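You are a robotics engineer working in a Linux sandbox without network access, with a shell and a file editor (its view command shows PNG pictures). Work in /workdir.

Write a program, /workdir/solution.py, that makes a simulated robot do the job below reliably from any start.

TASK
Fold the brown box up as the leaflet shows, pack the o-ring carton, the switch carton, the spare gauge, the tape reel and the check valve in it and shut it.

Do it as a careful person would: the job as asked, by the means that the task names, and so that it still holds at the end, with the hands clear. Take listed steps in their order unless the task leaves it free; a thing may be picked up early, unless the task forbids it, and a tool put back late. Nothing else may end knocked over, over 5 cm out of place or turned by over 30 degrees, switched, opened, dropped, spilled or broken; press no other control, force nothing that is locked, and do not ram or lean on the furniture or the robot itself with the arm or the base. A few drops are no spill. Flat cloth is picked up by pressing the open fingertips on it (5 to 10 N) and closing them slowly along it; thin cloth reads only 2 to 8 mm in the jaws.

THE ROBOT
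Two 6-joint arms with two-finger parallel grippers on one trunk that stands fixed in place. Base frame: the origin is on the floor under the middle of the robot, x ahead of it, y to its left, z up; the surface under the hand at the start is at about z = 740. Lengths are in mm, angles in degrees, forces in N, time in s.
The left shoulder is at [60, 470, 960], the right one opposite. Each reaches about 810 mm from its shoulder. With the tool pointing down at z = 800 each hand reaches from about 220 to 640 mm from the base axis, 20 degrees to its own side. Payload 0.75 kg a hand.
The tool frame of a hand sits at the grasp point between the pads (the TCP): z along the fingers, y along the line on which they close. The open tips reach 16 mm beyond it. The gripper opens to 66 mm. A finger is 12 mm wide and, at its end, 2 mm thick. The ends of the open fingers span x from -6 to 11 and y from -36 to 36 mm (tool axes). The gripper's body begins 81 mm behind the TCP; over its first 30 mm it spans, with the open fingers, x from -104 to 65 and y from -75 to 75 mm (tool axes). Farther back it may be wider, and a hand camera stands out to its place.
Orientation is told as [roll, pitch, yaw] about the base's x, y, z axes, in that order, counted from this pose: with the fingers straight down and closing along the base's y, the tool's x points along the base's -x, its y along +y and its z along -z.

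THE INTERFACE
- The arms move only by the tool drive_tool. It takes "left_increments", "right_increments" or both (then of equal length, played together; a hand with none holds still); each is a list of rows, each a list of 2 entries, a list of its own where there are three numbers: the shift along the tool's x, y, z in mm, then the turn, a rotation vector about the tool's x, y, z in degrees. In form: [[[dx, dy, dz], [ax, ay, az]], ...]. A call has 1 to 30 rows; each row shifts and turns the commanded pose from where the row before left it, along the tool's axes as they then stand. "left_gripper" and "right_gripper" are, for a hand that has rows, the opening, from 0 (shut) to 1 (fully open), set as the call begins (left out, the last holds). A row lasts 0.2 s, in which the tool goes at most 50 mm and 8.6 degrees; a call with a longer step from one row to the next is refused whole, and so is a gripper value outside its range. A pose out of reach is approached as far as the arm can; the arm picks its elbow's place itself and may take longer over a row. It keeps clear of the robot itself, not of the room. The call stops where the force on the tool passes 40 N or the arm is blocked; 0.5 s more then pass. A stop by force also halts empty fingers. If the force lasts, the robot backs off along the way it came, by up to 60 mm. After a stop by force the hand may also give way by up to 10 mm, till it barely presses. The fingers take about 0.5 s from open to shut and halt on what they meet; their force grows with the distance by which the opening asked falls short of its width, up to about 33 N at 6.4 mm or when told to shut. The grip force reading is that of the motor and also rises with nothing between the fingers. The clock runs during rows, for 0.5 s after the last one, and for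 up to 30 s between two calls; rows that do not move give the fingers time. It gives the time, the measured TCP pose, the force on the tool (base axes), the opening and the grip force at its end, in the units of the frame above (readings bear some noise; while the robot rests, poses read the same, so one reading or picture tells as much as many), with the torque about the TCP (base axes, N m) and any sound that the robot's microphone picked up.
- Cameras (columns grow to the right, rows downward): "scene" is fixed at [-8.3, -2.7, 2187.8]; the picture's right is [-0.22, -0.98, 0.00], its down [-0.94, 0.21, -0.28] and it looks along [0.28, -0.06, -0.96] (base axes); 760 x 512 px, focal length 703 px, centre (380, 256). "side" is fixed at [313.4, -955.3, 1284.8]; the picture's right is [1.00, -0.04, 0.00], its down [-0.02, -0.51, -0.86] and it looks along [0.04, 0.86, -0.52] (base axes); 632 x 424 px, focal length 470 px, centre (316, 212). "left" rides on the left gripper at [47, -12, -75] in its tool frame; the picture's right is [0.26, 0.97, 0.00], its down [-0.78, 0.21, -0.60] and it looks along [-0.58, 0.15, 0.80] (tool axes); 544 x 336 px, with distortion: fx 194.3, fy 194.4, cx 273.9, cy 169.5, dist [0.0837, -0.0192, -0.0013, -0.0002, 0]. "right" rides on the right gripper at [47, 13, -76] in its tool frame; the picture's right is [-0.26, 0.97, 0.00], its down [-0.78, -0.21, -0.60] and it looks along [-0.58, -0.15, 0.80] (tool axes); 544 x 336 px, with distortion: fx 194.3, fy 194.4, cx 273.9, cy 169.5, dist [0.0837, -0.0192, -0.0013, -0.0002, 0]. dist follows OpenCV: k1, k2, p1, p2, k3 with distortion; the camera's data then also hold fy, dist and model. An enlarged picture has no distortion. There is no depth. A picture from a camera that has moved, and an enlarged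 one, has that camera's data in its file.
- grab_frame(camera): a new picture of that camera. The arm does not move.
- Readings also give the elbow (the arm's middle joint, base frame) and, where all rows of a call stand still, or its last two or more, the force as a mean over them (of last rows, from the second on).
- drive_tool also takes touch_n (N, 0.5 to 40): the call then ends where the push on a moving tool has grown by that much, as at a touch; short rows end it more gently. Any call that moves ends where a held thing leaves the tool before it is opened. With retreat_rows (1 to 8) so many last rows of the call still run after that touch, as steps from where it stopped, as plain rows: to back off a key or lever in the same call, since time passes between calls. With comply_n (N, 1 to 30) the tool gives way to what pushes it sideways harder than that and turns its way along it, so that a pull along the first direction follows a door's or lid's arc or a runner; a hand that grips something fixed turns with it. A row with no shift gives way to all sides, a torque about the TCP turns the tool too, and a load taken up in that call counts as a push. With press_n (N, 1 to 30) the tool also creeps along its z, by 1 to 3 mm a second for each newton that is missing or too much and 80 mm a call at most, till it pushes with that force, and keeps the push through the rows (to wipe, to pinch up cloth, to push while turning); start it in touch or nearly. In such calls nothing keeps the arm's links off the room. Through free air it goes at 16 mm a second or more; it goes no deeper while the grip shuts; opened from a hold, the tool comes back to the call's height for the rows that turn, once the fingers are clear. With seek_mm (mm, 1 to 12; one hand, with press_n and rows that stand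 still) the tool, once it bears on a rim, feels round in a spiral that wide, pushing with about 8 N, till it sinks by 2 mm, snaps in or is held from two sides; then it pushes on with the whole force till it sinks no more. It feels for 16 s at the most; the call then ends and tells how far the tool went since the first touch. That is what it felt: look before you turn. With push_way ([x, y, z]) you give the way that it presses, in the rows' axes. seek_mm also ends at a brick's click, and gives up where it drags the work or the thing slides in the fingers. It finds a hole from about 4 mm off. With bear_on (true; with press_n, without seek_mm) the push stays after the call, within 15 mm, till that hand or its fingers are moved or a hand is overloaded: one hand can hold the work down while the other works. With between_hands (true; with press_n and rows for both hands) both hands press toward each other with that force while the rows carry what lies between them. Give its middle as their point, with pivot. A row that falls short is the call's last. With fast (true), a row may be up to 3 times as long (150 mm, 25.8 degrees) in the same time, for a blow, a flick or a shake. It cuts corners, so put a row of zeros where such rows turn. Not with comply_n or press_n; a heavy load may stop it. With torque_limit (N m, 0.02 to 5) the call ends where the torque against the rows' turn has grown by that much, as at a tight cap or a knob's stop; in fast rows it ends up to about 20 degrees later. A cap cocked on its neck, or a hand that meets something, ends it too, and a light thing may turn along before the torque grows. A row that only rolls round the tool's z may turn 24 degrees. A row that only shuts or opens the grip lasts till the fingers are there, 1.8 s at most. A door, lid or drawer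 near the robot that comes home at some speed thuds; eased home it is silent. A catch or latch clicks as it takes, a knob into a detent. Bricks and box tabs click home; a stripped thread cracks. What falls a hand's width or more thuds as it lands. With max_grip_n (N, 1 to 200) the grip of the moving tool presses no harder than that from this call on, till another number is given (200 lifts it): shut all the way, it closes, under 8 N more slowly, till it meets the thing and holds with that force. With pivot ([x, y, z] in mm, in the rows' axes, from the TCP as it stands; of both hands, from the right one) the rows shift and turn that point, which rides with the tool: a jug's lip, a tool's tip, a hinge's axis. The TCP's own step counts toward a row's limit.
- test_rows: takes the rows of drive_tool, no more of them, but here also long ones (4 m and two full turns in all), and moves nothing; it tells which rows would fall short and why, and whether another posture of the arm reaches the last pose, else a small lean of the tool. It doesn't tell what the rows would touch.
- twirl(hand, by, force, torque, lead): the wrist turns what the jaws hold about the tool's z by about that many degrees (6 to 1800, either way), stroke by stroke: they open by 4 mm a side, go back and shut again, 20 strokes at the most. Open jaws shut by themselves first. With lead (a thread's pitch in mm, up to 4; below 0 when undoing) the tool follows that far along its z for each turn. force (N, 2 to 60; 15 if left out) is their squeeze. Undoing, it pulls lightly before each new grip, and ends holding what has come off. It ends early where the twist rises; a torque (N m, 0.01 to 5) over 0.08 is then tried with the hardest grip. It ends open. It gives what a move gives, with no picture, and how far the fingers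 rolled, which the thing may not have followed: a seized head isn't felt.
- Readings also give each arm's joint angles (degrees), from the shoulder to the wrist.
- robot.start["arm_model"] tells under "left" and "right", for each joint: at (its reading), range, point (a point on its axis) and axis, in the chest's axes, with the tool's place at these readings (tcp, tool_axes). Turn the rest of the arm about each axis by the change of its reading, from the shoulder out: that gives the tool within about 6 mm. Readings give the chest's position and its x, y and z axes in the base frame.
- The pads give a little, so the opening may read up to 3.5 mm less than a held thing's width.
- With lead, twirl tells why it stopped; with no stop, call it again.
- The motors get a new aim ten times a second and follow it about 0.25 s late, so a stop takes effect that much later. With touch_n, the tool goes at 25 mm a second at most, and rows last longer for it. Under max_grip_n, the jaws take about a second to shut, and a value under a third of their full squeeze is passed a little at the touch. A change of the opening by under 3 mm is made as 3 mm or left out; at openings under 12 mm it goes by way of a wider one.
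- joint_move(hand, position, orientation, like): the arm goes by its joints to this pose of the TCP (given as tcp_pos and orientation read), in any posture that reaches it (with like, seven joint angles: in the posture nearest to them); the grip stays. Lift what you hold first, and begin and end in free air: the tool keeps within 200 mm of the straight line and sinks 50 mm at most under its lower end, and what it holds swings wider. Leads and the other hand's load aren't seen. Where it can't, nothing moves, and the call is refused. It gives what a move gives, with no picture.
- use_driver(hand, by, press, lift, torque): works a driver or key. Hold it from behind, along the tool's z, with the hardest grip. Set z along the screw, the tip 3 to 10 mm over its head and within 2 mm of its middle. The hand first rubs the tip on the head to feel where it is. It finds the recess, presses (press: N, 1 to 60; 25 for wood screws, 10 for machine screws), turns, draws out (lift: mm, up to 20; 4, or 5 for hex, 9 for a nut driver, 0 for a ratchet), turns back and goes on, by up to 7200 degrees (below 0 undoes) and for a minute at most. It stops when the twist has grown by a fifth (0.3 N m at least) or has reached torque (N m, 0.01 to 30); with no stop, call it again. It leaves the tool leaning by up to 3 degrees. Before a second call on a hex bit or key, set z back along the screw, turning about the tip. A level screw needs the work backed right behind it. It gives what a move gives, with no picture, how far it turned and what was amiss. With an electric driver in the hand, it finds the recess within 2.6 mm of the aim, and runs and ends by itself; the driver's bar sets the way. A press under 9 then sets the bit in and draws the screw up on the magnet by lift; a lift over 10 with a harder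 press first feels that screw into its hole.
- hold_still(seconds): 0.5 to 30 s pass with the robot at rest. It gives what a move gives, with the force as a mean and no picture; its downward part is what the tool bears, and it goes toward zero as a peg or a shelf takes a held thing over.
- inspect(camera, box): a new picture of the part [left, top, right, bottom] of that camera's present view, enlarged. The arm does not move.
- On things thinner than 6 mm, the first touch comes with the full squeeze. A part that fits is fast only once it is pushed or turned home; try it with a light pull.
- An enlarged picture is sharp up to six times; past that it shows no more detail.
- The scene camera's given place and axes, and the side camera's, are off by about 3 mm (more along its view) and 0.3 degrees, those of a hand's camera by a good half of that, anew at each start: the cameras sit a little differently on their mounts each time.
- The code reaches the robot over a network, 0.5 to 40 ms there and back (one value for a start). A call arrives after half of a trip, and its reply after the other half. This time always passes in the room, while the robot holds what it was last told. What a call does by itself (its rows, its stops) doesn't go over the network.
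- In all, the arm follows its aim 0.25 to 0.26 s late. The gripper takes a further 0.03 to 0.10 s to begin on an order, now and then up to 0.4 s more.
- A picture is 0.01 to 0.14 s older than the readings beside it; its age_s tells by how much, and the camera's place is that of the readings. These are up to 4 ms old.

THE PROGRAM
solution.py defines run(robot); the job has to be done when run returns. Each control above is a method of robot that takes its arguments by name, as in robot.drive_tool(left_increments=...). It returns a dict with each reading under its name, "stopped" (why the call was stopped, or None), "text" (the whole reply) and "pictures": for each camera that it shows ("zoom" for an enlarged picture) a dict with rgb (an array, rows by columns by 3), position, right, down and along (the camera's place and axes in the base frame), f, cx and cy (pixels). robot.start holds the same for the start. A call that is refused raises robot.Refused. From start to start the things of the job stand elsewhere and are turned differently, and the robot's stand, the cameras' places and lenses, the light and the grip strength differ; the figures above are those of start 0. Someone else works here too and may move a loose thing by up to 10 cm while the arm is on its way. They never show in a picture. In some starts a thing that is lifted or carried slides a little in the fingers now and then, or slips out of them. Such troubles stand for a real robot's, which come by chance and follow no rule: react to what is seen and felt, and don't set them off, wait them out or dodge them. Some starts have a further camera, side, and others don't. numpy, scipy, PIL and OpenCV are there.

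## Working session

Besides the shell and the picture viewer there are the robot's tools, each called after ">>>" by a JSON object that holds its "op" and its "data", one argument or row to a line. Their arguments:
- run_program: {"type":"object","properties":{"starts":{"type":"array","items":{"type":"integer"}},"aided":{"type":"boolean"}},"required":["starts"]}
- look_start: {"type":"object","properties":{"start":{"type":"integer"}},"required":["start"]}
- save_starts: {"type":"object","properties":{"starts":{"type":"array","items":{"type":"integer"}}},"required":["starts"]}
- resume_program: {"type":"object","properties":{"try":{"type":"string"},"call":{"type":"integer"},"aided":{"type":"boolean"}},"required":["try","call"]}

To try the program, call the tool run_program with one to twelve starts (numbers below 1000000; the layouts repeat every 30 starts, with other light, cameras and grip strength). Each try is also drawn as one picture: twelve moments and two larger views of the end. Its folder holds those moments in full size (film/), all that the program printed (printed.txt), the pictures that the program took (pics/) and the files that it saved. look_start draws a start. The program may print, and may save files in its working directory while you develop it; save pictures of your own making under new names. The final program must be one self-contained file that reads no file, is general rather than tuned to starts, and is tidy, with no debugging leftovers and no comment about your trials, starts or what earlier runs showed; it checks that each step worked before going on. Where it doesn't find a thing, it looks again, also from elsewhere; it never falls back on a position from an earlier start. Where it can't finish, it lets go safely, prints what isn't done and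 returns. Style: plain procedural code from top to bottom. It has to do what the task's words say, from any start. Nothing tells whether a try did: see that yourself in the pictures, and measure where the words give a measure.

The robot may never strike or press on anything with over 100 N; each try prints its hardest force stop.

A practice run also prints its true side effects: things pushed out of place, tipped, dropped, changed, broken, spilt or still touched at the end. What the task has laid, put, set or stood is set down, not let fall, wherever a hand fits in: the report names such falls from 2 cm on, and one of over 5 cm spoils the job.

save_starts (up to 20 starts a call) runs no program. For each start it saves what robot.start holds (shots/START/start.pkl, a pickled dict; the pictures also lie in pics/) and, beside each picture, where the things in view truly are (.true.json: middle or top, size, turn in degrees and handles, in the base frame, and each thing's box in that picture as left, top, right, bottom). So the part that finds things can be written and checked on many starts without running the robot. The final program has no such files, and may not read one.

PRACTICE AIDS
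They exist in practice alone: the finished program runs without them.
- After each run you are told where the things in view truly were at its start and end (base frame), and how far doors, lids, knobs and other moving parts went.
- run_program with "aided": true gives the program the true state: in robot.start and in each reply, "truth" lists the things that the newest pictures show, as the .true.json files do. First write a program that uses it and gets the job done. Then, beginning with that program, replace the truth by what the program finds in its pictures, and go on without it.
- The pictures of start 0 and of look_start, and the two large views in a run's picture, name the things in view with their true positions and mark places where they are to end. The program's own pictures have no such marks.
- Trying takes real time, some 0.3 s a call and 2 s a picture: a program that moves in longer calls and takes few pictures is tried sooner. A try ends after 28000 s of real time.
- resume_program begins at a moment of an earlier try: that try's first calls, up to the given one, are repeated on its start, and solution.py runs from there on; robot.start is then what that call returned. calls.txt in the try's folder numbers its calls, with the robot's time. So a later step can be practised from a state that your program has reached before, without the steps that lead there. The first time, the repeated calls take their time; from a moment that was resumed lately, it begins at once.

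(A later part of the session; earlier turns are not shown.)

```bash
cd /workdir; cat core.py box.py plan.py
```

```text
import re
from types import SimpleNamespace

import cv2
import numpy as np
from scipy.optimize import least_squares
from scipy.spatial import ConvexHull, cKDTree
from scipy.spatial.transform import Rotation

HANDS = ("left", "right")
SHOULDER = {"left": np.array([60.0, 470.0, 960.0]), "right": np.array([60.0, -470.0, 960.0])}
SENSE = {"left": -1.0, "right": 1.0}
DOWN = np.diag([-1.0, 1.0, -1.0])
TIP = np.array([2.5, 0.0, 16.0])
UP = np.array([0.0, 0.0, 1.0])
STIFFNESS = np.array([43.0, 265.0, 227.0, 10.4, 37.0, 10.4])
TABLE = 740.0

S = SimpleNamespace()


class Trouble(Exception):
    """A step that cannot be finished."""


def unit(v):
    v = np.asarray(v, float)
    return v / np.linalg.norm(v)


def turn(axis, degrees):
    return cv2.Rodrigues(np.asarray(axis, float) * np.radians(degrees))[0]


def rot_y(a):
    c, s = np.cos(a), np.sin(a)
    return np.array([[c, 0, s], [0, 1, 0], [-s, 0, c]])


def rot_z(a):
    c, s = np.cos(a), np.sin(a)
    return np.array([[c, -s, 0], [s, c, 0], [0, 0, 1]])


def rotvec(R):
    return Rotation.from_matrix(R).as_rotvec()


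def wrap(degrees):
    return (degrees + 180.0) % 360.0 - 180.0


def frame(z, y):
    """Tool axes with the fingers along z, closing as nearly as may be along y."""
    z = unit(z)
    y = np.asarray(y, float)
    y = unit(y - (y @ z) * z)
    return np.column_stack([np.cross(y, z), y, z])


def lean(azimuth, tilt, roll=0.0):
    """Tool axes with the fingers leaning from straight down toward an azimuth."""
    a, t, r = np.radians([azimuth, tilt, roll])
    return rot_z(a) @ rot_y(-t) @ DOWN @ rot_z(r)


def forward(hand, q):
    """Fingertip pose, and the elbow's and wrist's places, at these joint angles."""
    a = np.radians(q)
    waist = rot_z(SENSE[hand] * a[0])
    fore = waist @ rot_y(a[1] + a[2])
    R = fore @ rot_z(SENSE[hand] * a[3]) @ rot_y(a[4]) @ rot_z(SENSE[hand] * a[5])
    elbow = SHOULDER[hand] + waist @ rot_y(a[1]) @ [59.5, 0.0, 300.0]
    wrist = elbow + 300.0 * fore[:, 2]
    return wrist + 200.0 * R[:, 2] + R @ TIP, R, elbow, wrist


def inverse(hand, p, R):
    """Joint angles for a fingertip pose, elbow up; also the shoulder-to-wrist span."""
    w = p - R @ TIP - 200.0 * R[:, 2] - SHOULDER[hand]
    azimuth, span = np.arctan2(w[1], w[0]), np.linalg.norm(w)
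    upper, kink = np.hypot(300.0, 59.5), np.arctan2(59.5, 300.0)
    bend = np.arccos(np.clip((span**2 - upper**2 - 300.0**2) / (600.0 * upper), -1, 1))
    lift = np.arctan2(np.hypot(w[0], w[1]), w[2]) - kink
    lift -= np.arctan2(300.0 * np.sin(bend), upper + 300.0 * np.cos(bend))
    M = (rot_z(azimuth) @ rot_y(lift + bend + kink)).T @ R
    s = SENSE[hand]
    q = [s * azimuth, lift, bend + kink, s * np.arctan2(M[1, 2], M[0, 2]),
         np.arccos(np.clip(M[2, 2], -1, 1)), s * np.arctan2(M[2, 1], -M[2, 0])]
    return np.degrees(q), span


def sag_and_play(q):
    """How far each joint rests from its aim under gravity, and its friction's dead band."""
    a = np.radians(q)
    fore = np.sin(a[1] + a[2])
    hand = fore * np.cos(a[4]) + np.cos(a[1] + a[2]) * np.sin(a[4]) * np.cos(a[3])
    lift = 0.87 * np.sin(a[1]) + 0.95 * fore + 0.15 * hand - 0.12
    sag = np.array([0, lift, 0.37 * fore + 0.16 * hand + 0.25, 0, 0, 0])
    return sag, np.array([0.24, 0.25 + 0.38 * lift, 0.4, 0.09, 0.06, 0.28])


def give(hand, q, force):
    """The joints' deflection (degrees) at which the fingertip pushes with this force."""
    p = forward(hand, q)[0]
    levers = np.array([forward(hand, q + 0.01 * e)[0] - p for e in np.eye(6)])
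    return np.degrees(levers @ force / np.radians(0.01) / 1000.0 / STIFFNESS)


def read_joints(hand):
    R = Rotation.from_euler("xyz", S.reply[hand + "_orientation"], degrees=True).as_matrix() @ DOWN
    return inverse(hand, np.array(S.reply[hand + "_tcp_pos"]) + R @ TIP, R)[0]


def true_pose(hand, q):
    return forward(hand, q + S.offset[hand])[:2]


def joints_for(hand, p, R):
    return inverse(hand, p, R)[0] - S.offset[hand]


def where(hand):
    """Where the fingertips are now."""
    return true_pose(hand, read_joints(hand))


def take_over(hand):
    """Start steering a hand from where it is, by giving it a command that is known exactly."""
    q = read_joints(hand)
    p, R = forward(hand, q - sag_and_play(q)[0])[:2]
    try:
        S.reply = S.robot.joint_move(hand=hand, position=(p - R @ TIP).tolist(),
                                     orientation=Rotation.from_matrix(R @ DOWN).as_euler("xyz", degrees=True).tolist())
        heard(S.reply)
    except S.robot.Refused as refusal:
        print(f"The {hand} hand goes on from its reading: {refusal}")
    q = read_joints(hand)
    S.arm[hand] = SimpleNamespace(command=(p, R), wish=q, way=np.zeros(6), trim=np.zeros(6),
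                                  goal=(*true_pose(hand, q), np.zeros(3)))


def begin(robot):
    S.robot, S.reply, S.arm, S.clicks, S.setbacks, S.chance = robot, robot.start, {}, 0, 0, np.random.default_rng(1)
    S.offset = {hand: np.zeros(6) for hand in HANDS}
    for hand in HANDS:
        take_over(hand)


def line(start, end, pace):
    """Steps (place, axes, push), one for each row, on the straight way between two steps."""
    spin = rotvec(end[1] @ start[1].T)
    n = int(np.ceil(max(1, np.linalg.norm(end[0] - start[0]) / pace,
                        np.linalg.norm(end[2] - start[2]) / 2.5,
                        np.degrees(np.linalg.norm(spin)) / min(6.0, 0.6 * pace + 1.0))))
    return [(start[0] + (end[0] - start[0]) * k / n, cv2.Rodrigues(spin * k / n)[0] @ start[1],
             start[2] + (end[2] - start[2]) * k / n) for k in range(1, n + 1)]


def route(hand, points, pace=25.0):
    """Steps from the hand's goal through points: (place, axes, push); None keeps what was."""
    steps = [S.arm[hand].goal]
    for point in points:
        point = (point + (None, None))[:3] if isinstance(point, tuple) else (point, None, None)
        end = tuple(old if new is None else np.asarray(new, float) for old, new in zip(steps[-1], point))
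        steps += line(steps[-1], end, pace)
    return steps[1:]


def row_for(hand, step):
    """The row that brings the hand to its next step, allowing for sag and friction."""
    arm = S.arm[hand]
    q = joints_for(hand, step[0], step[1])
    wish = q + give(hand, q, step[2]) if step[2].any() else q
    arm.way = np.clip(arm.way + (wish - arm.wish) / 0.05, -1, 1)
    sag, play = sag_and_play(q)
    p, R = forward(hand, wish - sag + play * arm.way + arm.trim)[:2]
    p0, R0 = arm.command
    arm.command, arm.wish, arm.goal = (p, R), wish, step
    return [(R0.T @ (p - R @ TIP - p0 + R0 @ TIP)).tolist(), np.degrees(rotvec(R0.T @ R)).tolist()]


def drive(paths, grips=None, wait=2, **options):
    """Play steps for one hand or both; grips are openings in mm."""
    count, losses = max(len(path) for path in paths.values()) + wait, 0
    paths = {hand: path or [S.arm[hand].goal] for hand, path in paths.items()}
    while count > 0:
        paths = {hand: path + path[-1:] * (count - len(path)) for hand, path in paths.items()}
        goals = {hand: [S.arm[hand].goal] for hand in HANDS}
        call = {hand + "_increments": [row_for(hand, step) for step in path[:30]] for hand, path in paths.items()}
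        call.update({hand + "_gripper": opening / 66.0 for hand, opening in (grips or {}).items()})
        S.reply = S.robot.drive_tool(**call, **options)
        heard(S.reply)
        S.clicks += S.reply["text"].count("click")
        stopped = S.reply["stopped"] or ("a pose is out of reach" if "out of reach" in S.reply["text"] else "")
        if not stopped:
            paths, count = {hand: path[30:] for hand, path in paths.items()}, count - 30
            continue
        for hand in HANDS:
            take_over(hand)
        losses += 1
        if "left the tool" not in stopped or losses > 4:
            raise Trouble(stopped)
        row = min(int(re.search(r"\d+", stopped).group()), count) - 1
        paths = {**goals, **{hand: path[row:] for hand, path in paths.items()}}
        paths = {hand: line(S.arm[hand].goal, path[0], 25.0) + path[1:] for hand, path in paths.items()}
        count = max(len(path) for path in paths.values()) + 1


def heard(reply):
    pass


def move(hand, *points, pace=25.0, grip=None, wait=2, **options):
    drive({hand: route(hand, points, pace)}, None if grip is None else {hand: grip}, wait, **options)


def swing(hand, pose, pace=5.0):
    """Poses on the way that the joints take to a pose."""
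    a, b = joints_for(hand, *S.arm[hand].goal[:2]), joints_for(hand, *pose)
    n = int(np.ceil(max(1, np.max(np.abs(b - a) / np.array([0.6, 0.6, 0.8, 1, 0.8, 1])) / pace)))
    poses = [true_pose(hand, a + (b - a) * k / n) for k in range(1, n)] + [pose]
    return route(hand, poses, 36.0)


def settle(hand, within=0.8, tries=2):
    """In free air, take up what the hand still lacks of its goal."""
    arm = S.arm[hand]
    for _ in range(tries):
        if np.linalg.norm(where(hand)[0] - arm.goal[0]) < within:
            return
        q = read_joints(hand)
        arm.trim += np.clip(arm.wish - q, -1.5, 1.5)
        arm.wish = q
        drive({hand: [arm.goal]})


# The blank in its own axes (y toward the lid): parent, a point on the crease, way outward, outline.
def mirrored(outline):
    return [(-x, y) for x, y in outline][::-1]


SIDE = [(101.5, -83.2), (154.4, -83.2), (154.4, 83.2), (101.5, 83.2)]
EAR = [(104.8, 83.3), (152.6, 83.3), (152.6, 122.6), (142.6, 143.1), (104.8, 143.1)]
FRONT_EAR = [(x, -y) for x, y in EAR][::-1]
WING = [(97, 146), (105, 147.4), (114.9, 153.7), (124, 164), (133, 178), (141.7, 195.4), (141.3, 278.5), (97, 295.8)]
PANELS = {
    "base": (None, (0, 0), (0, 1), [(-101.5, -86.5), (101.5, -86.5), (101.5, 86.5), (-101.5, 86.5)]),
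    "side+": ("base", (101.5, 0), (1, 0), SIDE),
    "side-": ("base", (-101.5, 0), (-1, 0), mirrored(SIDE)),
    "front ear+": ("side+", (0, -83.25), (0, -1), FRONT_EAR),
    "front ear-": ("side-", (0, -83.25), (0, -1), mirrored(FRONT_EAR)),
    "back ear+": ("side+", (0, 83.25), (0, 1), EAR),
    "back ear-": ("side-", (0, 83.25), (0, 1), mirrored(EAR)),
    "front": ("base", (0, -86.5), (0, -1), [(-103, -139.5), (103, -139.5), (103, -86.5), (-103, -86.5)]),
    "rim": ("front", (0, -139.5), (0, -1), [(-99, -146.3), (99, -146.3), (99, -139.5), (-99, -139.5)]),
    "inner": ("rim", (0, -146.3), (0, -1), [(-96, -197.5), (96, -197.5), (99, -146.3), (-99, -146.3)]),
    "back": ("base", (0, 86.5), (0, 1), [(-101.2, 86.5), (101.2, 86.5), (101.2, 139.6), (-101.2, 139.6)]),
    "lid": ("back", (0, 139.6), (0, 1), [(-97.3, 139.6), (97.3, 139.6), (97.3, 302.5), (-97.3, 302.5)]),
    "wing+": ("lid", (97, 0), (1, 0), WING),
    "wing-": ("lid", (-97, 0), (-1, 0), mirrored(WING)),
    "flap": ("lid", (0, 302.5), (0, 1), [(-92, 302.5), (92, 302.5), (80, 347), (-80, 347)]),
}
POSE = ["x", "y", "yaw"]


def within(name, points, margin=0.0):
    """Which of these points, in the blank's axes, lie on a panel."""
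    a = np.array(PANELS[name][3], float)
    along = np.roll(a, -1, 0) - a
    out = np.column_stack([along[:, 1], -along[:, 0]]) / np.linalg.norm(along, axis=1)[:, None]
    return (points[:, :2] @ out.T - (a * out).sum(1) <= margin).all(1)


def cut_edges(name):
    """Points every few mm along the cut edges of a panel, each with its outward direction."""
    corners, rows = np.array(PANELS[name][3], float), []
    for a, b in zip(corners, np.roll(corners, -1, 0)):
        n, along = max(1, int(np.linalg.norm(b - a) / 4)), unit(b - a)
        rows += [[*(a + (b - a) * (k + 0.5) / n), 0, along[1], -along[0], 0] for k in range(n)]
    rows = np.array(rows)
    keep = ~np.any([within(other, rows[:, :3] + rows[:, 3:]) for other in PANELS], 0)
    if name == "inner":
        rows[(rows[:, 1] < -197) & (abs(abs(rows[:, 0]) - 55.5) < 16), 1] -= 3.0
    return rows[keep]


EDGES = {name: cut_edges(name) for name in PANELS}


def flat_box(x, y, yaw):
    return {**dict.fromkeys(list(PANELS)[1:], 0.0), "x": x, "y": y, "yaw": yaw}


def placed(box):
    """Rotation and shift that take each panel from the blank's axes to where it is."""
    poses = {"base": (rot_z(np.radians(box["yaw"])), np.array([box["x"], box["y"], TABLE + 1.5]))}
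    for name, (parent, point, (dx, dy), _) in list(PANELS.items())[1:]:
        R, t = poses[parent]
        bent, point = R @ turn((dy, -dx, 0), box[name]), np.array([*point, 0.0])
        poses[name] = (bent, t + R @ point - bent @ point)
    return poses


def hand_hulls(p, R, opening):
    """Corner points of the convex parts of a hand."""
    def block(*rings):
        return p + np.array([(x, y, z) for xs, ys, z in rings for x in xs for y in ys], float) @ R.T
    w = opening / 2
    fingers = [block(((-6, 6), (s * w, s * (w + 2)), 0), ((-21, 25), (s * (w + 3), s * (w + 24)), -55),
                     ((-25, 30), (s * (w + 4), s * (w + 24)), -88)) for s in (1, -1)]
    return fingers + [block(((-15, 35), (-75, 75), -88), ((-15, 35), (-75, 75), -117)),
                      block(((-104, 40), (-27, 27), -117), ((-104, 40), (-27, 27), -160)),
                      block(((45, 65), (-25, 25), -83), ((20, 65), (-25, 25), -117)),
                      block(((-35, 35), (-35, 35), -117), ((-35, 35), (-35, 35), -216))]


def other(hand):
    return HANDS[hand == "left"]


def arm_hulls(hand, pose=None, width=None):
    """Corner points of the convex parts of a hand and its arm, where they are or would be."""
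    p, R = pose or where(hand)
    _, _, elbow, wrist = forward(hand, inverse(hand, p, R)[0])
    cube = 32 * np.array([(x, y, z) for x in (-1, 1) for y in (-1, 1) for z in (-1, 1)])
    links = [np.vstack([a + cube, b + cube]) for a, b in ((wrist, elbow), (elbow, SHOULDER[hand]))]
    return hand_hulls(p, R, opening(hand) if width is None else width) + links


def box_point(x, y, z=0.0):
    """A place given in the box's axes, z from the table."""
    return rot_z(np.radians(S.box["yaw"])) @ [x, y, z] + [S.box["x"], S.box["y"], TABLE]


def camera_of(picture):
    return np.column_stack([picture[k] for k in ("right", "down", "along")]), np.array(picture["position"], float)


def project(picture, camera, points):
    """Pixel places of points."""
    local = (points - camera[1]) @ camera[0]
    x, y = local[:, :2].T / np.maximum(local[:, 2], 1.0)
    k1, k2, p1, p2 = picture.get("dist", np.zeros(5))[:4]
    r2 = np.minimum(x * x + y * y, 3.2)
    radial = 1 + k1 * r2 + k2 * r2 * r2
    x, y = x * radial + 2 * p1 * x * y + p2 * (r2 + 2 * x * x), y * radial + p1 * (r2 + 2 * y * y) + 2 * p2 * x * y
    return np.column_stack([picture["cx"] + picture["f"] * x, picture["cy"] + picture.get("fy", picture["f"]) * y])


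def cardness(rgb):
    """High on the card's faces, near zero on the table and on cut edges."""
    red, green, blue = cv2.split(cv2.GaussianBlur(rgb.astype(np.float32), (0, 0), 0.6))
    table, card = (blue > 1.15 * red) & (blue > 40), (red > 1.35 * blue) & (red > 50) & (green > 0.65 * red)
    level = red - (np.median(red[table] / blue[table]) if table.sum() > 200 else 0.6) * blue
    return level / (np.median(level[card]) if card.sum() > 200 else 100.0)


def first_hit(poses, eye, points, skip=None):
    """At what fraction of the way from the eye to each point a panel is met (inf for none)."""
    best = np.full(len(points), np.inf)
    for name, (R, t) in poses.items():
        if name != skip:
            origin, rays = (eye - t) @ R, (points - eye) @ R
            for face in (1.5, -1.5):
                k = (face - origin[2]) / np.where(abs(rays[:, 2]) < 1e-6, 1e-6, rays[:, 2])
                best = np.where((k > 0) & within(name, origin + k[:, None] * rays), np.minimum(best, k), best)
    return best


def edge_near(image, pixels, normal, reach):
    """Where the image falls most steeply along each normal, and whether that is a clear edge."""
    width = max(1.0, reach / 4)
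    steps, n = np.arange(-reach - width, reach + width + 0.1, 0.5), int(2 * width)
    grid = (pixels[:, None] + steps[:, None] * normal[:, None]).astype(np.float32)
    total = cv2.remap(image, grid, None, cv2.INTER_LINEAR, borderValue=np.nan)
    blind = np.cumsum(np.isnan(total), 1)
    total = np.cumsum(np.clip(np.nan_to_num(total), -0.2, 1.3), 1)
    step = (2 * total[:, n:-n] - total[:, :-2 * n] - total[:, 2 * n:]) / n
    step[blind[:, 2 * n:] > blind[:, :-2 * n]] = 0
    offsets = steps[n:-n] + 0.25
    k = np.clip(np.argmax(step * (1 - 0.3 * (offsets / reach) ** 2), 1), 1, len(offsets) - 2)
    before, peak, after = (step[np.arange(len(k)), k + d] for d in (-1, 0, 1))
    shift = offsets[k] + 0.25 * (before - after) / np.minimum(before - 2 * peak + after, -1e-6)
    good = (peak > 0.2) & (peak >= np.maximum(before, after)) & (np.minimum(before, after) > 0)
    return pixels + shift[:, None] * normal, good


def normals(picture, camera, points, along):
    """Pixel places of points on edges, and the unit normals of the edges there."""
    pixels = project(picture, camera, points)
    tangent = project(picture, camera, points + along) - pixels
    return pixels, tangent[:, ::-1] * [1, -1] / (np.linalg.norm(tangent, axis=1)[:, None] + 1e-9)


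def find_edges(view, camera, poses, reach, names=tuple(PANELS)[1:]):
    """Look for the box's cut edges near where they should be: (panel, points, pixels, normals)."""
    found, eye, width = [], camera[1], max(1.0, reach / 4)
    for name in names:
        R, t = poses[name]
        facing = np.sign((eye - t) @ R[:, 2])
        local = EDGES[name][:, :3] + 1.5 * facing * UP
        points, out = local @ R.T + t, EDGES[name][:, 3:] @ R.T
        pixels, normal = normals(view.picture, camera, points, np.cross(R[:, 2], out))
        scale = ((project(view.picture, camera, points + out) - pixels) * normal).sum(1)
        normal, scale = normal * np.sign(scale)[:, None], abs(scale) + 1e-6
        cut = ((project(view.picture, camera, points - 3 * facing * R[:, 2]) - pixels) * normal).sum(1)
        clear = np.isinf(first_hit(poses, eye, points + out * (2 * width / scale)[:, None], name))
        good = (clear | (cut > 1.5 * width)) & (first_hit(poses, eye, points, name) > 0.99)
        good &= (25 * scale > 2 * width) & ((points - eye) @ camera[0][:, 2] > 20)
        if good.any():
            pixels, seen = edge_near(view.card, pixels[good], normal[good], reach)
            found.append((name, local[good][seen], pixels[seen], normal[good][seen]))
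    return found


def fit(views, model, spread, reaches):
    """Adjust numbers, each of a known spread about zero, till the box's edges lie on those in the views.

    The model gives, for these numbers, the box and each view's camera. Also returned: the numbers'
    remaining spread, and for each panel how many edge points agree.
    """
    def misses(numbers, edges):
        box, cameras = model(numbers)
        poses = placed(box)
        return np.concatenate([np.zeros(0)] + [
            ((project(view.picture, camera, local @ poses[name][0].T + poses[name][1]) - pixels) * normal).sum(1)
            for view, camera, found in zip(views, cameras, edges) for name, local, pixels, normal in found])
    numbers, spread = np.zeros(len(spread)), np.array(spread, float)
    for reach in reaches:
        box, cameras = model(numbers)
        edges = [find_edges(view, camera, placed(box), reach) for view, camera in zip(views, cameras)]
        miss = misses(numbers, edges)
        slopes = np.array([misses(numbers + 0.01 * e * spread, edges) - miss for e in np.eye(len(spread))]).T / 0.01
        change, noise = np.zeros(len(spread)), max(0.6, reach / 6)
        for soft in (6, 4, 3, 2, 1.5, 1, 1):
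            weight = 0.3 / noise**2 / (1 + ((miss + slopes @ change) / (soft * noise)) ** 2) ** 2
            normal = slopes.T @ (slopes * weight[:, None]) + np.eye(len(spread))
            change = np.linalg.solve(normal, -slopes.T @ (miss * weight) - numbers / spread)
        numbers += change * spread
    names = np.array([name for found in edges for name, local, _, _ in found for _ in local])
    agree = abs(miss + slopes @ change) < 1.0
    return numbers, spread * np.sqrt(np.diag(np.linalg.inv(normal))), {n: int(agree[names == n].sum()) for n in PANELS}


def view_of(picture, camera, hulls):
    """A picture made ready for fitting, blind where the robot's parts stand before the lens."""
    card = cardness(picture["rgb"])
    blind = np.zeros(card.shape, np.uint8)
    for corners in hulls:
        k = np.linspace(0, 1, 6)[:, None, None, None]
        points = (k * corners[:, None] + (1 - k) * corners[None]).reshape(-1, 3)
        points = points[(points - camera[1]) @ camera[0][:, 2] > 15]
        if len(points) > 2:
            pixels = np.clip(project(picture, camera, points), -3000, 4000)
            cv2.fillConvexPoly(blind, cv2.convexHull(pixels.astype(np.int32)), 1)
    dark = picture["rgb"].max(2) < 0.55 * np.percentile(picture["rgb"].max(2), 75)
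    card[cv2.dilate(cv2.dilate(blind, np.ones((11, 11))) & dark, np.ones((5, 5))) > 0] = np.nan
    red, green, blue = cv2.split(cv2.GaussianBlur(picture["rgb"].astype(np.float32), (0, 0), 1.0))
    brown = ((red > 1.4 * blue) & (green > 0.65 * red) & (red > 0.95 * green)).astype(np.float32) - (blue > 1.05 * red)
    return SimpleNamespace(picture=picture, camera=camera, card=card, brown=brown * ~np.isnan(card))


def shifted(camera, numbers):
    """A camera turned about its own place (degrees, base axes) and shifted."""
    return turn(numbers[:3], 1) @ camera[0], camera[1] + numbers[3:6]


def hand_solid(width):
    """The faces of a hand's convex parts, their corners, and points all over them, in tool axes."""
    width = round(width / 11) * 11
    if width not in SOLIDS:
        parts = hand_hulls(np.zeros(3), np.eye(3), width)
        faces = [np.unique(ConvexHull(part).equations.round(3), axis=0) for part in parts]
        grid = np.mgrid[-104:66:14, -75:76:15, -216:1:12].reshape(3, -1).T.astype(float)
        depth = np.min([(grid @ f[:, :3].T + f[:, 3]).max(1) for f in faces], 0)
        SOLIDS[width] = faces, np.vstack(parts), np.vstack(parts + [grid[(depth <= 1) & (depth > -11)]])
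    return SOLIDS[width]


SOLIDS = {}


def room(pose, points):
    """How far a hand (place, axes, opening) is from the nearest of some points."""
    local = (points - pose[0]) @ pose[1]
    local = local[(abs(local - [-20, 0, -108]) < [145, 135, 168]).all(1)]
    if not len(local):
        return 60.0
    return min((local @ f[:, :3].T + f[:, 3]).max(1).min() for f in hand_solid(pose[2])[0])


def hand_points(poses):
    """Points all over a hand as it takes these poses."""
    points = np.vstack([p + hand_solid(width)[2] @ R.T for p, R, width in poses])
    return points[np.unique(np.round(points / 12) @ [1e6, 1e3, 1], return_index=True)[1]]


def panel_grid(name):
    corners = np.array(PANELS[name][3], float)
    grid = np.mgrid[-160:160:12, -200:350:12].reshape(2, -1).T
    rim = [np.linspace(a, b, int(np.linalg.norm(b - a) / 7) + 2) for a, b in zip(corners, np.roll(corners, -1, 0))]
    points = np.vstack(rim + [grid[within(name, grid, -4)]])
    return np.column_stack([points, np.zeros(len(points))])


GRIDS = {name: panel_grid(name) for name in PANELS}


def card_points(box, names=PANELS):
    """Points on those parts of the named panels that stand off the table."""
    poses = placed(box)
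    points = np.vstack([GRIDS[name] @ poses[name][0].T + poses[name][1] for name in names])
    return points[points[:, 2] > TABLE + 10]


def family(name):
    """A panel and all that hang on it."""
    return [name] + [n for child in PANELS if PANELS[child][0] == name for n in family(child)]


def shortfall(value, least, wanted):
    """0 for a margin as wide as wanted, 1 for the least that will do, and steeply more below that."""
    k = max(0.0, (wanted - value) / (wanted - least))
    return k * k if k <= 1 else 10 * k


def strain(hand, poses):
    """How near an arm comes to its limits, to its stand or to the table in a series of poses."""
    solved = [inverse(hand, p, R) for p, R, _ in poses]
    q, span = np.array([s[0] for s in solved]), max(s[1] for s in solved)
    corners = np.vstack([p + (lambda c: c[c[:, 2] < -1])(hand_solid(width)[1]) @ R.T for p, R, width in poses])
    return (shortfall(-span, -594, -555) + shortfall(-q[:, 1].max(), -68, -60)
            + shortfall(q[:, 4].min(), 12, 25) + shortfall(-q[:, 4].max(), -121, -108)
            + shortfall(-abs(q[:, [3, 5]]).max(), -168, -150) + shortfall(-abs(np.diff(q, axis=0)).max(), -70, -25)
            + shortfall(np.maximum(corners[:, 0] - 175, corners[:, 2] - 855).min(), 0, 15)
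            + shortfall(corners[:, 2].min() - TABLE, 5, 15))


def ranked(options, poses_of, obstacles, within=1):
    """Options (dislike, hand, ...) with their costs, best first; obstacles are (points, least, wanted)."""
    trials = [(option, poses_of(*option[1:])) for option in options]
    trials = sorted([(option[0] + strain(option[1], poses) + 0.5 * S.setbacks * S.chance.random(), option, poses)
                     for option, poses in trials], key=lambda trial: trial[0])
    results, best = [], np.inf
    for cost, option, poses in trials:
        if cost > best + within:
            break
        cost += sum(shortfall(min(room(pose, points) for pose in poses), least, wanted) for points, least, wanted in obstacles)
        results.append((cost, option[1:]))
        best = min(best, cost)
    return sorted(results, key=lambda r: r[0])


def around(skip=None):
    """The leaflet and the loose things, as an obstacle."""
    return np.vstack([S.leaflet] + [body(name, *place) for name, place in S.things.items() if name != skip]), 2, 15
```

```bash
cd /workdir; cat see.py main.py
```

```text
def opening(hand):
    return S.reply[hand + "_gripper_width"]


def note_mounts(start):
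    """Each hand camera's pose in its tool's axes."""
    S.mount, S.slip = {}, {hand: np.zeros(3) for hand in HANDS}
    for hand in HANDS:
        (p, R), (axes, eye) = forward(hand, read_joints(hand))[:2], camera_of(start["pictures"][hand])
        S.mount[hand] = (R.T @ axes, R.T @ (eye - p))


def hand_view(hand):
    """A view from a hand's camera, with the joint angles at which it was taken."""
    reply = S.robot.grab_frame(camera=hand)
    heard(reply)
    picture = reply["pictures"][hand]
    axes, eye = camera_of(picture)
    R = Rotation.from_matrix(axes @ S.mount[hand][0].T).as_matrix()
    p = eye - R @ S.mount[hand][1]
    q = inverse(hand, p, R)[0]
    hulls = hand_hulls(*true_pose(hand, q), opening(hand))[:2] + arm_hulls(other(hand))
    view = view_of(picture, hand_camera(hand, q + S.offset[hand]), hulls)
    view.hand, view.q = hand, q
    return view


def hand_camera(hand, q):
    p, R = forward(hand, q)[:2]
    return R @ S.mount[hand][0], p + R @ (S.mount[hand][1] + S.slip[hand])


def scene_view(centre=None, half=0.0):
    """A view from the overhead camera: all of it, or enlarged about a place."""
    if centre is None:
        reply = S.robot.grab_frame(camera="scene")
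        S.scene = picture = reply["pictures"]["scene"]
    else:
        corners = project(S.scene, shifted(camera_of(S.scene), S.scene_error),
                          centre + half * np.array([[1, 0, 0], [0, 1, 0], [-1, 0, 0], [0, -1, 0]]))
        middle, radius = corners.mean(0), np.linalg.norm(corners - corners.mean(0), axis=1).max()
        limit = np.array(S.scene["rgb"].shape[1::-1])
        box = np.concatenate([np.clip(middle - radius, 0, limit - 20), np.clip(middle + radius, 20, limit)])
        reply = S.robot.inspect(camera="scene", box=box.astype(int).tolist())
        picture = reply["pictures"]["zoom"]
    heard(reply)
    view = view_of(picture, shifted(camera_of(picture), S.scene_error), arm_hulls("left") + arm_hulls("right"))
    view.hand = None
    return view


def search_box(view):
    """Find the box, folded as it is known to be, anywhere on the table."""
    score, xs, ys = from_above(view, view.brown, TABLE, 4.0)
    score, best = np.pad(score, 100), (-np.inf,)
    for yaw in range(0, 360, 3):
        shape = np.zeros((201, 201), np.uint8)
        for name, (R, t) in placed({**S.box, "x": 0, "y": 0, "yaw": yaw}).items():
            corners = np.array(PANELS[name][3]) @ R[:2, :2].T + t[:2]
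            cv2.fillConvexPoly(shape, np.round(corners[:, ::-1] / 4 + 100).astype(np.int32), 1)
        pattern = 2.0 * shape - cv2.dilate(shape, np.ones((9, 9)))
        _, value, _, (column, row) = cv2.minMaxLoc(cv2.matchTemplate(score, pattern.astype(np.float32), cv2.TM_CCORR))
        best = max(best, (value / abs(pattern).sum(), xs[row], ys[column], yaw))
    S.box.update(x=best[1], y=best[2], yaw=best[3])
    return best[0] > 0.5


def correct(hand, change):
    """Take a hand's joints to be off by so much more."""
    arm = S.arm[hand]
    loaded = inverse(hand, *arm.goal[:2])[0] + change
    S.offset[hand] = S.offset[hand] + change
    arm.goal = (*forward(hand, loaded)[:2], arm.goal[2])


def fit_box(views, spreads, reaches):
    """Fit the named measures of the box to views, and with them the joints of the hands that took them."""
    names, before = list(spreads), dict(S.box)

    def model(numbers):
        box = {**before, **{name: before[name] + change for name, change in zip(names, numbers)}}
        return box, [hand_camera(view.hand, view.q + S.offset[view.hand] + slack) if view.hand else shifted(view.camera, slack)
                     for view, slack in zip(views, numbers[len(names):].reshape(-1, 6))]
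    slack = [[0.15, 0.3, 0.3, 0.6, 0.6, 0.6] if view.hand else [0.01, 0.01, 0.01, 0.2, 0.2, 0.2] for view in views]
    numbers, doubt, agree = fit(views, model, [*spreads.values(), *np.ravel(slack)], reaches)
    S.box, cameras = model(numbers)
    seen(views, cameras, numbers[len(names):], agree)
    for view, slack in zip(views, numbers[len(names):].reshape(-1, 6)):
        if view.hand:
            correct(view.hand, slack)
    return agree


def covered(view, poses):
    """The pixels of a view that the box's outline covers: 1 for each that is brown, -1 for bare table."""
    shape = np.zeros(view.brown.shape, np.uint8)
    for name, (R, t) in poses.items():
        corners = np.array(PANELS[name][3], float) @ R[:, :2].T + t
        if ((corners - view.camera[1]) @ view.camera[0][:, 2]).min() > 15:
            cv2.fillConvexPoly(shape, np.round(project(view.picture, view.camera, corners) * 8).astype(np.int32), 1, shift=3)
    return view.brown[shape > 0]


def flutes(view, poses, name):
    """How many mm of a panel's outer edge show the corrugation's light and dark pattern where they should."""
    if name[:-1] not in FLUTED:
        return 0.0
    (x, y0, y1), (R, t) = FLUTED[name[:-1]], poses[name]
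    grid = np.stack(np.meshgrid(x if name[-1] == "+" else -x, np.arange(y0, y1, 0.5), (-0.8, 0, 0.8)), -1)[:, 0]
    pixels = project(view.picture, view.camera, grid.reshape(-1, 3) @ R.T + t).reshape(-1, 3, 2).astype(np.float32)
    shade = np.log(cv2.remap(view.picture["rgb"][..., 0], pixels, None, cv2.INTER_LINEAR, borderMode=cv2.BORDER_REPLICATE) + 10.0)
    ripple = np.median(abs(shade - cv2.blur(shade, (1, 15))), 0).mean()
    return (y1 - y0) * max(0.0, ripple - 0.03) / 0.1


FLUTED = {"side": (154.4, -80, 80), "front ear": (152.6, -122, -88), "back ear": (152.6, 88, 122), "wing": (141.5, 198, 276)}


def scan(views, name, low, high):
    """Set a fold to the angle at which its outline, edges and corrugation fit best."""
    def score(view, poses):
        edges = sum(len(found[1]) for found in find_edges(view, view.camera, poses, 2, family(name)))
        pixel = np.linalg.norm(view.camera[1] - box_point(0, 0)) / view.picture["f"]
        return edges + covered(view, poses).sum() * pixel**2 / 16 + 3 * flutes(view, poses, name)
    angles = np.arange(low, high + 1, 2.0)
    scores = [sum(score(view, placed({**S.box, name: angle})) for view in views) - 0.1 * abs(angle - S.box[name]) for angle in angles]
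    S.box[name] = angles[np.argmax(np.convolve(np.pad(scores, 1, "edge"), [1, 2, 1], "valid"))]


def overhead(names, least):
    """An enlarged view from above of these panels."""
    poses = placed(S.box)
    points = np.vstack([GRIDS[name] @ poses[name][0].T + poses[name][1] for name in names])
    middle = (points.min(0) + points.max(0)) / 2
    return scene_view(middle, max(least, np.linalg.norm(points - middle, axis=1).max() + 10))


def locate():
    """Fit the box's place to a view from above: how well it fits, the box and the view."""
    view = overhead(PANELS, 200)
    agree = fit_box([view], {"x": 10, "y": 10, "yaw": 4}, (24, 16, 10, 6, 3))
    cover = covered(view, placed(S.box)).mean()
    note("   cover %.2f" % cover)
    return cover + min(sum(agree.values()), 150) / 500, dict(S.box), view


def look_over(*changed):
    """With the hands out of the way, see from above where the box lies and how these folds stand."""
    park()
    best = locate()
    if best[0] < 1.1:
        search_box(scene_view())
        best = max(best, locate(), key=lambda found: found[0])
    quality, S.box, view = best
    if quality < 0.6:
        raise Trouble("the box is not to be seen")
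    if changed:
        views = [view, overhead(changed, 150)]
        for name in changed:
            scan(views, name, -70 if "ear" in name else 0.01, 126 if "ear" in name else 100)
        fit_box(views, {"x": 2, "y": 2, "yaw": 1, **dict.fromkeys(changed, 0.5)}, (4, 3, 2))


def look_close(*hands, low=None):
    """Bring these hands and the box to agree, by the hands' own cameras; a panel that lies low may be off."""
    views, folds = [hand_view(hand) for hand in hands], {name: S.box[name] for name in list(PANELS)[1:]}
    spreads = {name: 8 if name == low else 1 for name, angle in folds.items() if angle or name == low}
    fit_box(views, {"x": 1.5, "y": 1.5, "yaw": 0.4, **spreads}, (10, 6, 4, 3))
    S.box.update(folds)
    for view in views:
        inside = covered(view, placed(S.box))
        note("   close %.2f %.2f" % ((inside < 0).sum() / max(1, len(inside)), 1 - (inside > 0).sum() / max(1, (view.brown > 0).sum())))


def seen(views, cameras, slack=None, agree=None):
    pass


def finger_slip(hand, views):
    """How far a hand's camera sits off its stated place, from the outline of the open fingertips."""
    points, along = [], []
    for s in (1, -1):
        corners = np.array([(10.1, s * 45.2, -22), (6.5, s * 33, 0), (-4, s * 33, 0), (-11.8, s * 35.1, -22)])
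        for a, b in zip(corners, corners[1:]):
            points += list(np.linspace(a, b, 12)[2:-2])
            along += [s * unit(a - b)] * 8
    points, picture, (axes, eye) = np.array(points), views[0].picture, S.mount[hand]
    bright = np.max([view.picture["rgb"].max(2) for view in views], 0).astype(np.float32)
    dark = np.clip(1.25 - 1.5 * bright / np.median(bright[:100]), 0, 1)
    slip = np.zeros(3)
    for reach in (14, 8, 4, 3):
        pixels, normal = normals(picture, (axes, eye + slip), points, np.array(along))
        pixels, good = edge_near(dark, pixels, normal, reach)
        slip = least_squares(lambda d: np.r_[((project(picture, (axes, eye + d), points) - pixels) * normal).sum(1)[good], d / 8],
                             slip, loss="soft_l1", f_scale=0.5).x
    return slip


def park(hands=HANDS):
    """Take hands up and out to their own sides."""
    poses = {hand: (np.array([330.0, -SENSE[hand] * 560, 1020.0]), lean(SENSE[hand] * 10, 5)) for hand in hands}
    away = [hand for hand in hands if np.linalg.norm(S.arm[hand].goal[0] - poses[hand][0]) > 40]
    for hand in away:
        rise(hand)
    if away:
        drive({hand: swing(hand, poses[hand]) for hand in away})
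    for hand in away:
        take_over(hand)


def rise(hand, height=830.0):
    p = S.arm[hand].goal[0]
    if p[2] < height - 1:
        move(hand, (p, None, np.zeros(3)), p + (height - p[2]) * UP, wait=0)


def calibrate():
    """Find the blank, and learn from it how far the joints and cameras are off."""
    S.scene_error, S.box = np.zeros(6), flat_box(0, 0, 0)
    park()
    if not any(search_box(scene_view()) for _ in range(3)):
        raise Trouble("the blank is not to be seen")
    fit_box([scene_view()], {"x": 10, "y": 10, "yaw": 4}, (10, 6, 3, 2))
    overhead, views = scene_view(box_point(0, 70), 330), []
    for hand in HANDS:
        s = -SENSE[hand]
        for x, y, z, facing, azimuth, tilt in ((330, 280, 880, -50, 0, 0), (480, 210, 850, -115, -45, 15), (440, 60, 860, -90, -10, 25),
                                               (310, 70, 850, -15, -90, 20), (330, 150, 890, -45, 135, 15), (380, 200, 830, -75, -100, 25)):
            R = lean(s * azimuth, tilt, s * (azimuth - facing))
            drive({hand: swing(hand, (np.array([x, s * y + 0.5 * S.box["y"], z]), R))}, {hand: 66}, wait=4)
            views.append(hand_view(hand))
        S.slip[hand] = finger_slip(hand, views[-6:])
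        park([hand])

    def model(numbers):
        offset = dict(zip(HANDS, (numbers[3:9], numbers[9:15])))
        box = flat_box(*(numbers[:3] + [S.box[name] for name in POSE]))
        return box, [hand_camera(view.hand, view.q + offset[view.hand]) for view in views]
    numbers, _, agree = fit(views, model, [8, 8, 0.6] + [1, 1.5, 1.5, 3, 3, 3] * 2, (36, 30, 22, 14, 8, 5, 3, 3))
    S.box, cameras = model(numbers)
    seen(views, cameras)
    if sum(agree.values()) < 600:
        raise Trouble("the hand cameras do not show the blank")
    correct("left", numbers[3:9])
    correct("right", numbers[9:15])
    S.scene_error = fit([overhead], lambda numbers: (S.box, [shifted(overhead.camera, numbers)]),
                        [0.3, 0.3, 0.3, 3, 3, 6], (30, 20, 10, 5, 3))[0]
    survey(scene_view())
    S.things = {}


def facing():
    """1 where the lid lies to the robot's right, -1 where it lies to its left."""
    return -np.sign(np.cos(np.radians(S.box["yaw"])))


def pair(name):
    """The far and the near one of two like panels."""
    return (name + "-", name + "+")[::int(facing())]


def station(name=None):
    """Where the box is best worked on: in the middle, or off to one side for its long creases."""
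    x, y = max(372, S.table.front + 76), 10
    if name and "ear" in name and name == pair(name[:-1])[1]:
        x = max(x, 408)
    if name and name[:-1] in ("side", "wing"):
        x, y = 405, 110
        if name == pair(name[:-1])[1] and not started(name):
            x, y = max(408, S.table.front + 125 + WIDTH[name]), 90
    return x, y * facing(), 90 + 90 * facing()


def work_zone():
    """The part of the table that the box is going to cover."""
    names = [None, *pair("side"), *pair("wing")]
    return footprint([S.box] + [{**S.box, **dict(zip(POSE, station(name)))} for name in names])


def clear_table():
    """Put aside the things that lie where the box is to be worked on."""
    for _ in range(12):
        find_things()
        zone = work_zone()
        close = [name for name, place in S.things.items() if (zone[:, :2] @ place[:2] + zone[:, 2]).max() < 62]
        if not close:
            return
        plans = {name: plan_carry(name, free_places(name, zone), False) for name in close}
        name = min(close, key=lambda name: plans[name][0])
        attempt(carry, name, plans[name], 40)
    raise Trouble("things lie in the way")


def bring(goal, plan):
    """Drag the box to the best place near a station, unless the next step's plan is as good where it lies."""
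    def cost(x, y, yaw):
        lying, S.box = S.box, {**S.box, "x": x, "y": y, "yaw": yaw}
        zone = footprint([S.box])
        total = plan()[0] + shortfall((S.leaflet[:, :2] @ zone[:, :2].T + zone[:, 2]).max(1).min(), 5, 20)
        S.box = lying
        return total
    for tries in range(4):
        pose = np.array([S.box[name] for name in POSE])
        here = cost(*pose) + S.setbacks // 2 if (abs(wrap(pose - goal)) < (45, 50, 7 + tries)).all() else np.inf
        if here < 2:
            return
        there, shift = min((cost(goal[0] + shift, *goal[1:]) + abs(shift) / 30, shift) for shift in (-12, 0, 15, 30))
        if here < there + 1 + tries:
            return
        clear_table()
        attempt(drag, goal[0] + shift, *goal[1:])
        look_over()


def retreat():
    """Let go of whatever is held, and draw both hands off the work."""
    for hand in sorted(HANDS, key=opening, reverse=True):
        for _ in range(3):
            p, R, _ = S.arm[hand].goal
            try:
                if p[2] < 900:
                    move(hand, (p, R, REST), grip=min(66, opening(hand) + 16) if opening(hand) > 1 else 0, wait=4, max_grip_n=200)
                    move(hand, p - 25 * R[:, 2], p - 25 * R[:, 2] + 50 * UP, pace=10)
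                break
            except Trouble as trouble:
                print("While drawing back:", trouble)


def attempt(action, *arguments):
    """Do one action; where it is stopped, draw back so that it can be tried in another way."""
    try:
        result = action(*arguments)
        S.setbacks = 0
        return result
    except Trouble as trouble:
        print(f"{action.__name__} was stopped: {trouble}")
        S.setbacks += 1
        retreat()


def start_panel(name):
    """Pinch a panel till it stands off the table."""
    for _ in range(14):
        if started(name):
            return
        bring(station(name), lambda: plan_pinch(name))
        attempt(pinch, name)
        look_over()
    raise Trouble(f"the {name} panel does not come off the table")


def raise_panel(name, far, least):
    """Bend a panel so far, again and again, till it rests at the least angle that will do."""
    for tries in range(7):
        if S.box[name] >= least - tries:
            return
        start_panel(name)
        bring(station(name), lambda: plan_bend(name, {name: far}))
        attempt(bend, name, {name: min(170, far + 4 * tries)})
        look_over(*family(name))
        if S.box[name] < 35:
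            S.box.update(dict.fromkeys(family(name), 0.0))
    raise Trouble(f"the {name} panel does not stay up")


def turn_ear(name):
    """Turn an ear in till it rests square."""
    for _ in range(7):
        if S.box[name] >= 86:
            return
        if S.box[name] < 55:
            bring(station(name), lambda: plan_ear(name, 150))
            attempt(fold_ear, name, 150)
        else:
            bring(station(name), lambda: plan_squeeze(name))
            attempt(squeeze_ear, name)
        look_over(PANELS[name][0], name)
    raise Trouble(f"the {name} does not stay in")


def raise_sides():
    clear_table()
    far, near = pair("side")
    start_panel(near)
    for name in (far, near):
        raise_panel(name, 166, 84)


def turn_ears():
    for names in zip(pair("front ear"), pair("back ear")):
        for name in names:
            turn_ear(name)


def lock_front():
    """Roll the front wall over the ears till its tabs are heard to go home."""
    S.clicks = 0
    for _ in range(6):
        start_panel("inner")
        bring(station(), plan_roll)
        attempt(roll_front)
        S.box.update(front=90.0, rim=90.0, inner=90.0)
        look_over("front")
        if S.clicks >= 2 and S.box["front"] > 80:
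            S.box["front"] = 90.0
            return
        S.box.update(dict.fromkeys(family("front"), 0.0) if S.box["front"] < 25 else {"rim": 54.0, "inner": 60.0})
    raise Trouble("the tabs of the front wall are not home")


def raise_lid_edges():
    far, near = pair("wing")
    start_panel(near)
    for name, reach, least in ((far, 170, 87), (near, 170, 87), ("flap", 115, 52)):
        raise_panel(name, reach, least)


def packed(name):
    """Whether a thing was last seen inside the box's walls."""
    if name not in S.things:
        return False
    local = (body(name, *S.things[name]) - box_point(0, 0)) @ rot_z(np.radians(S.box["yaw"]))
    return abs(local[:, 0]).max() < 94 and -73 < local[:, 1].min() and local[:, 1].max() < 86


def pack():
    """Put the things in the box one by one, till all are seen to lie in it."""
    bring(station(), plan_lid)
    laid = set()
    for _ in range(18):
        find_things()
        loose = [name for name in THINGS if name not in laid or not packed(name)]
        if not loose:
            return
        for name in [name for name in loose if name in S.things][:1]:
            plan = plan_carry(name, box_places(name), True)
            if plan[0] > 5 and packed(name):
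                laid.add(name)
                continue
            if plan[0] > 5:
                plan = min(plan, plan_carry(name, free_places(name, work_zone()), False), key=lambda plan: plan[0])
            laid = laid | {name} if attempt(carry, name, plan, 72) else laid - {name}
        look_over()
    raise Trouble("not in the box: " + ", ".join(name for name in THINGS if not packed(name)))


def shut():
    """Lift the lid, bring it over and see that it stays shut."""
    S.things = {}
    for _ in range(6):
        attempt(lift_lid if S.box["back"] + S.box["lid"] < 10 else shut_lid)
        look_over("back", "lid", "flap")
        if S.box["back"] > 80 and S.box["back"] + S.box["lid"] > 172:
            return
    raise Trouble("the lid does not stay shut")


STEPS = [("finding the blank", calibrate), ("raising the sides", raise_sides), ("turning the ears in", turn_ears),
         ("locking the front wall", lock_front), ("creasing the lid's wings and flap", raise_lid_edges),
         ("packing", pack), ("shutting the lid", shut)]
```

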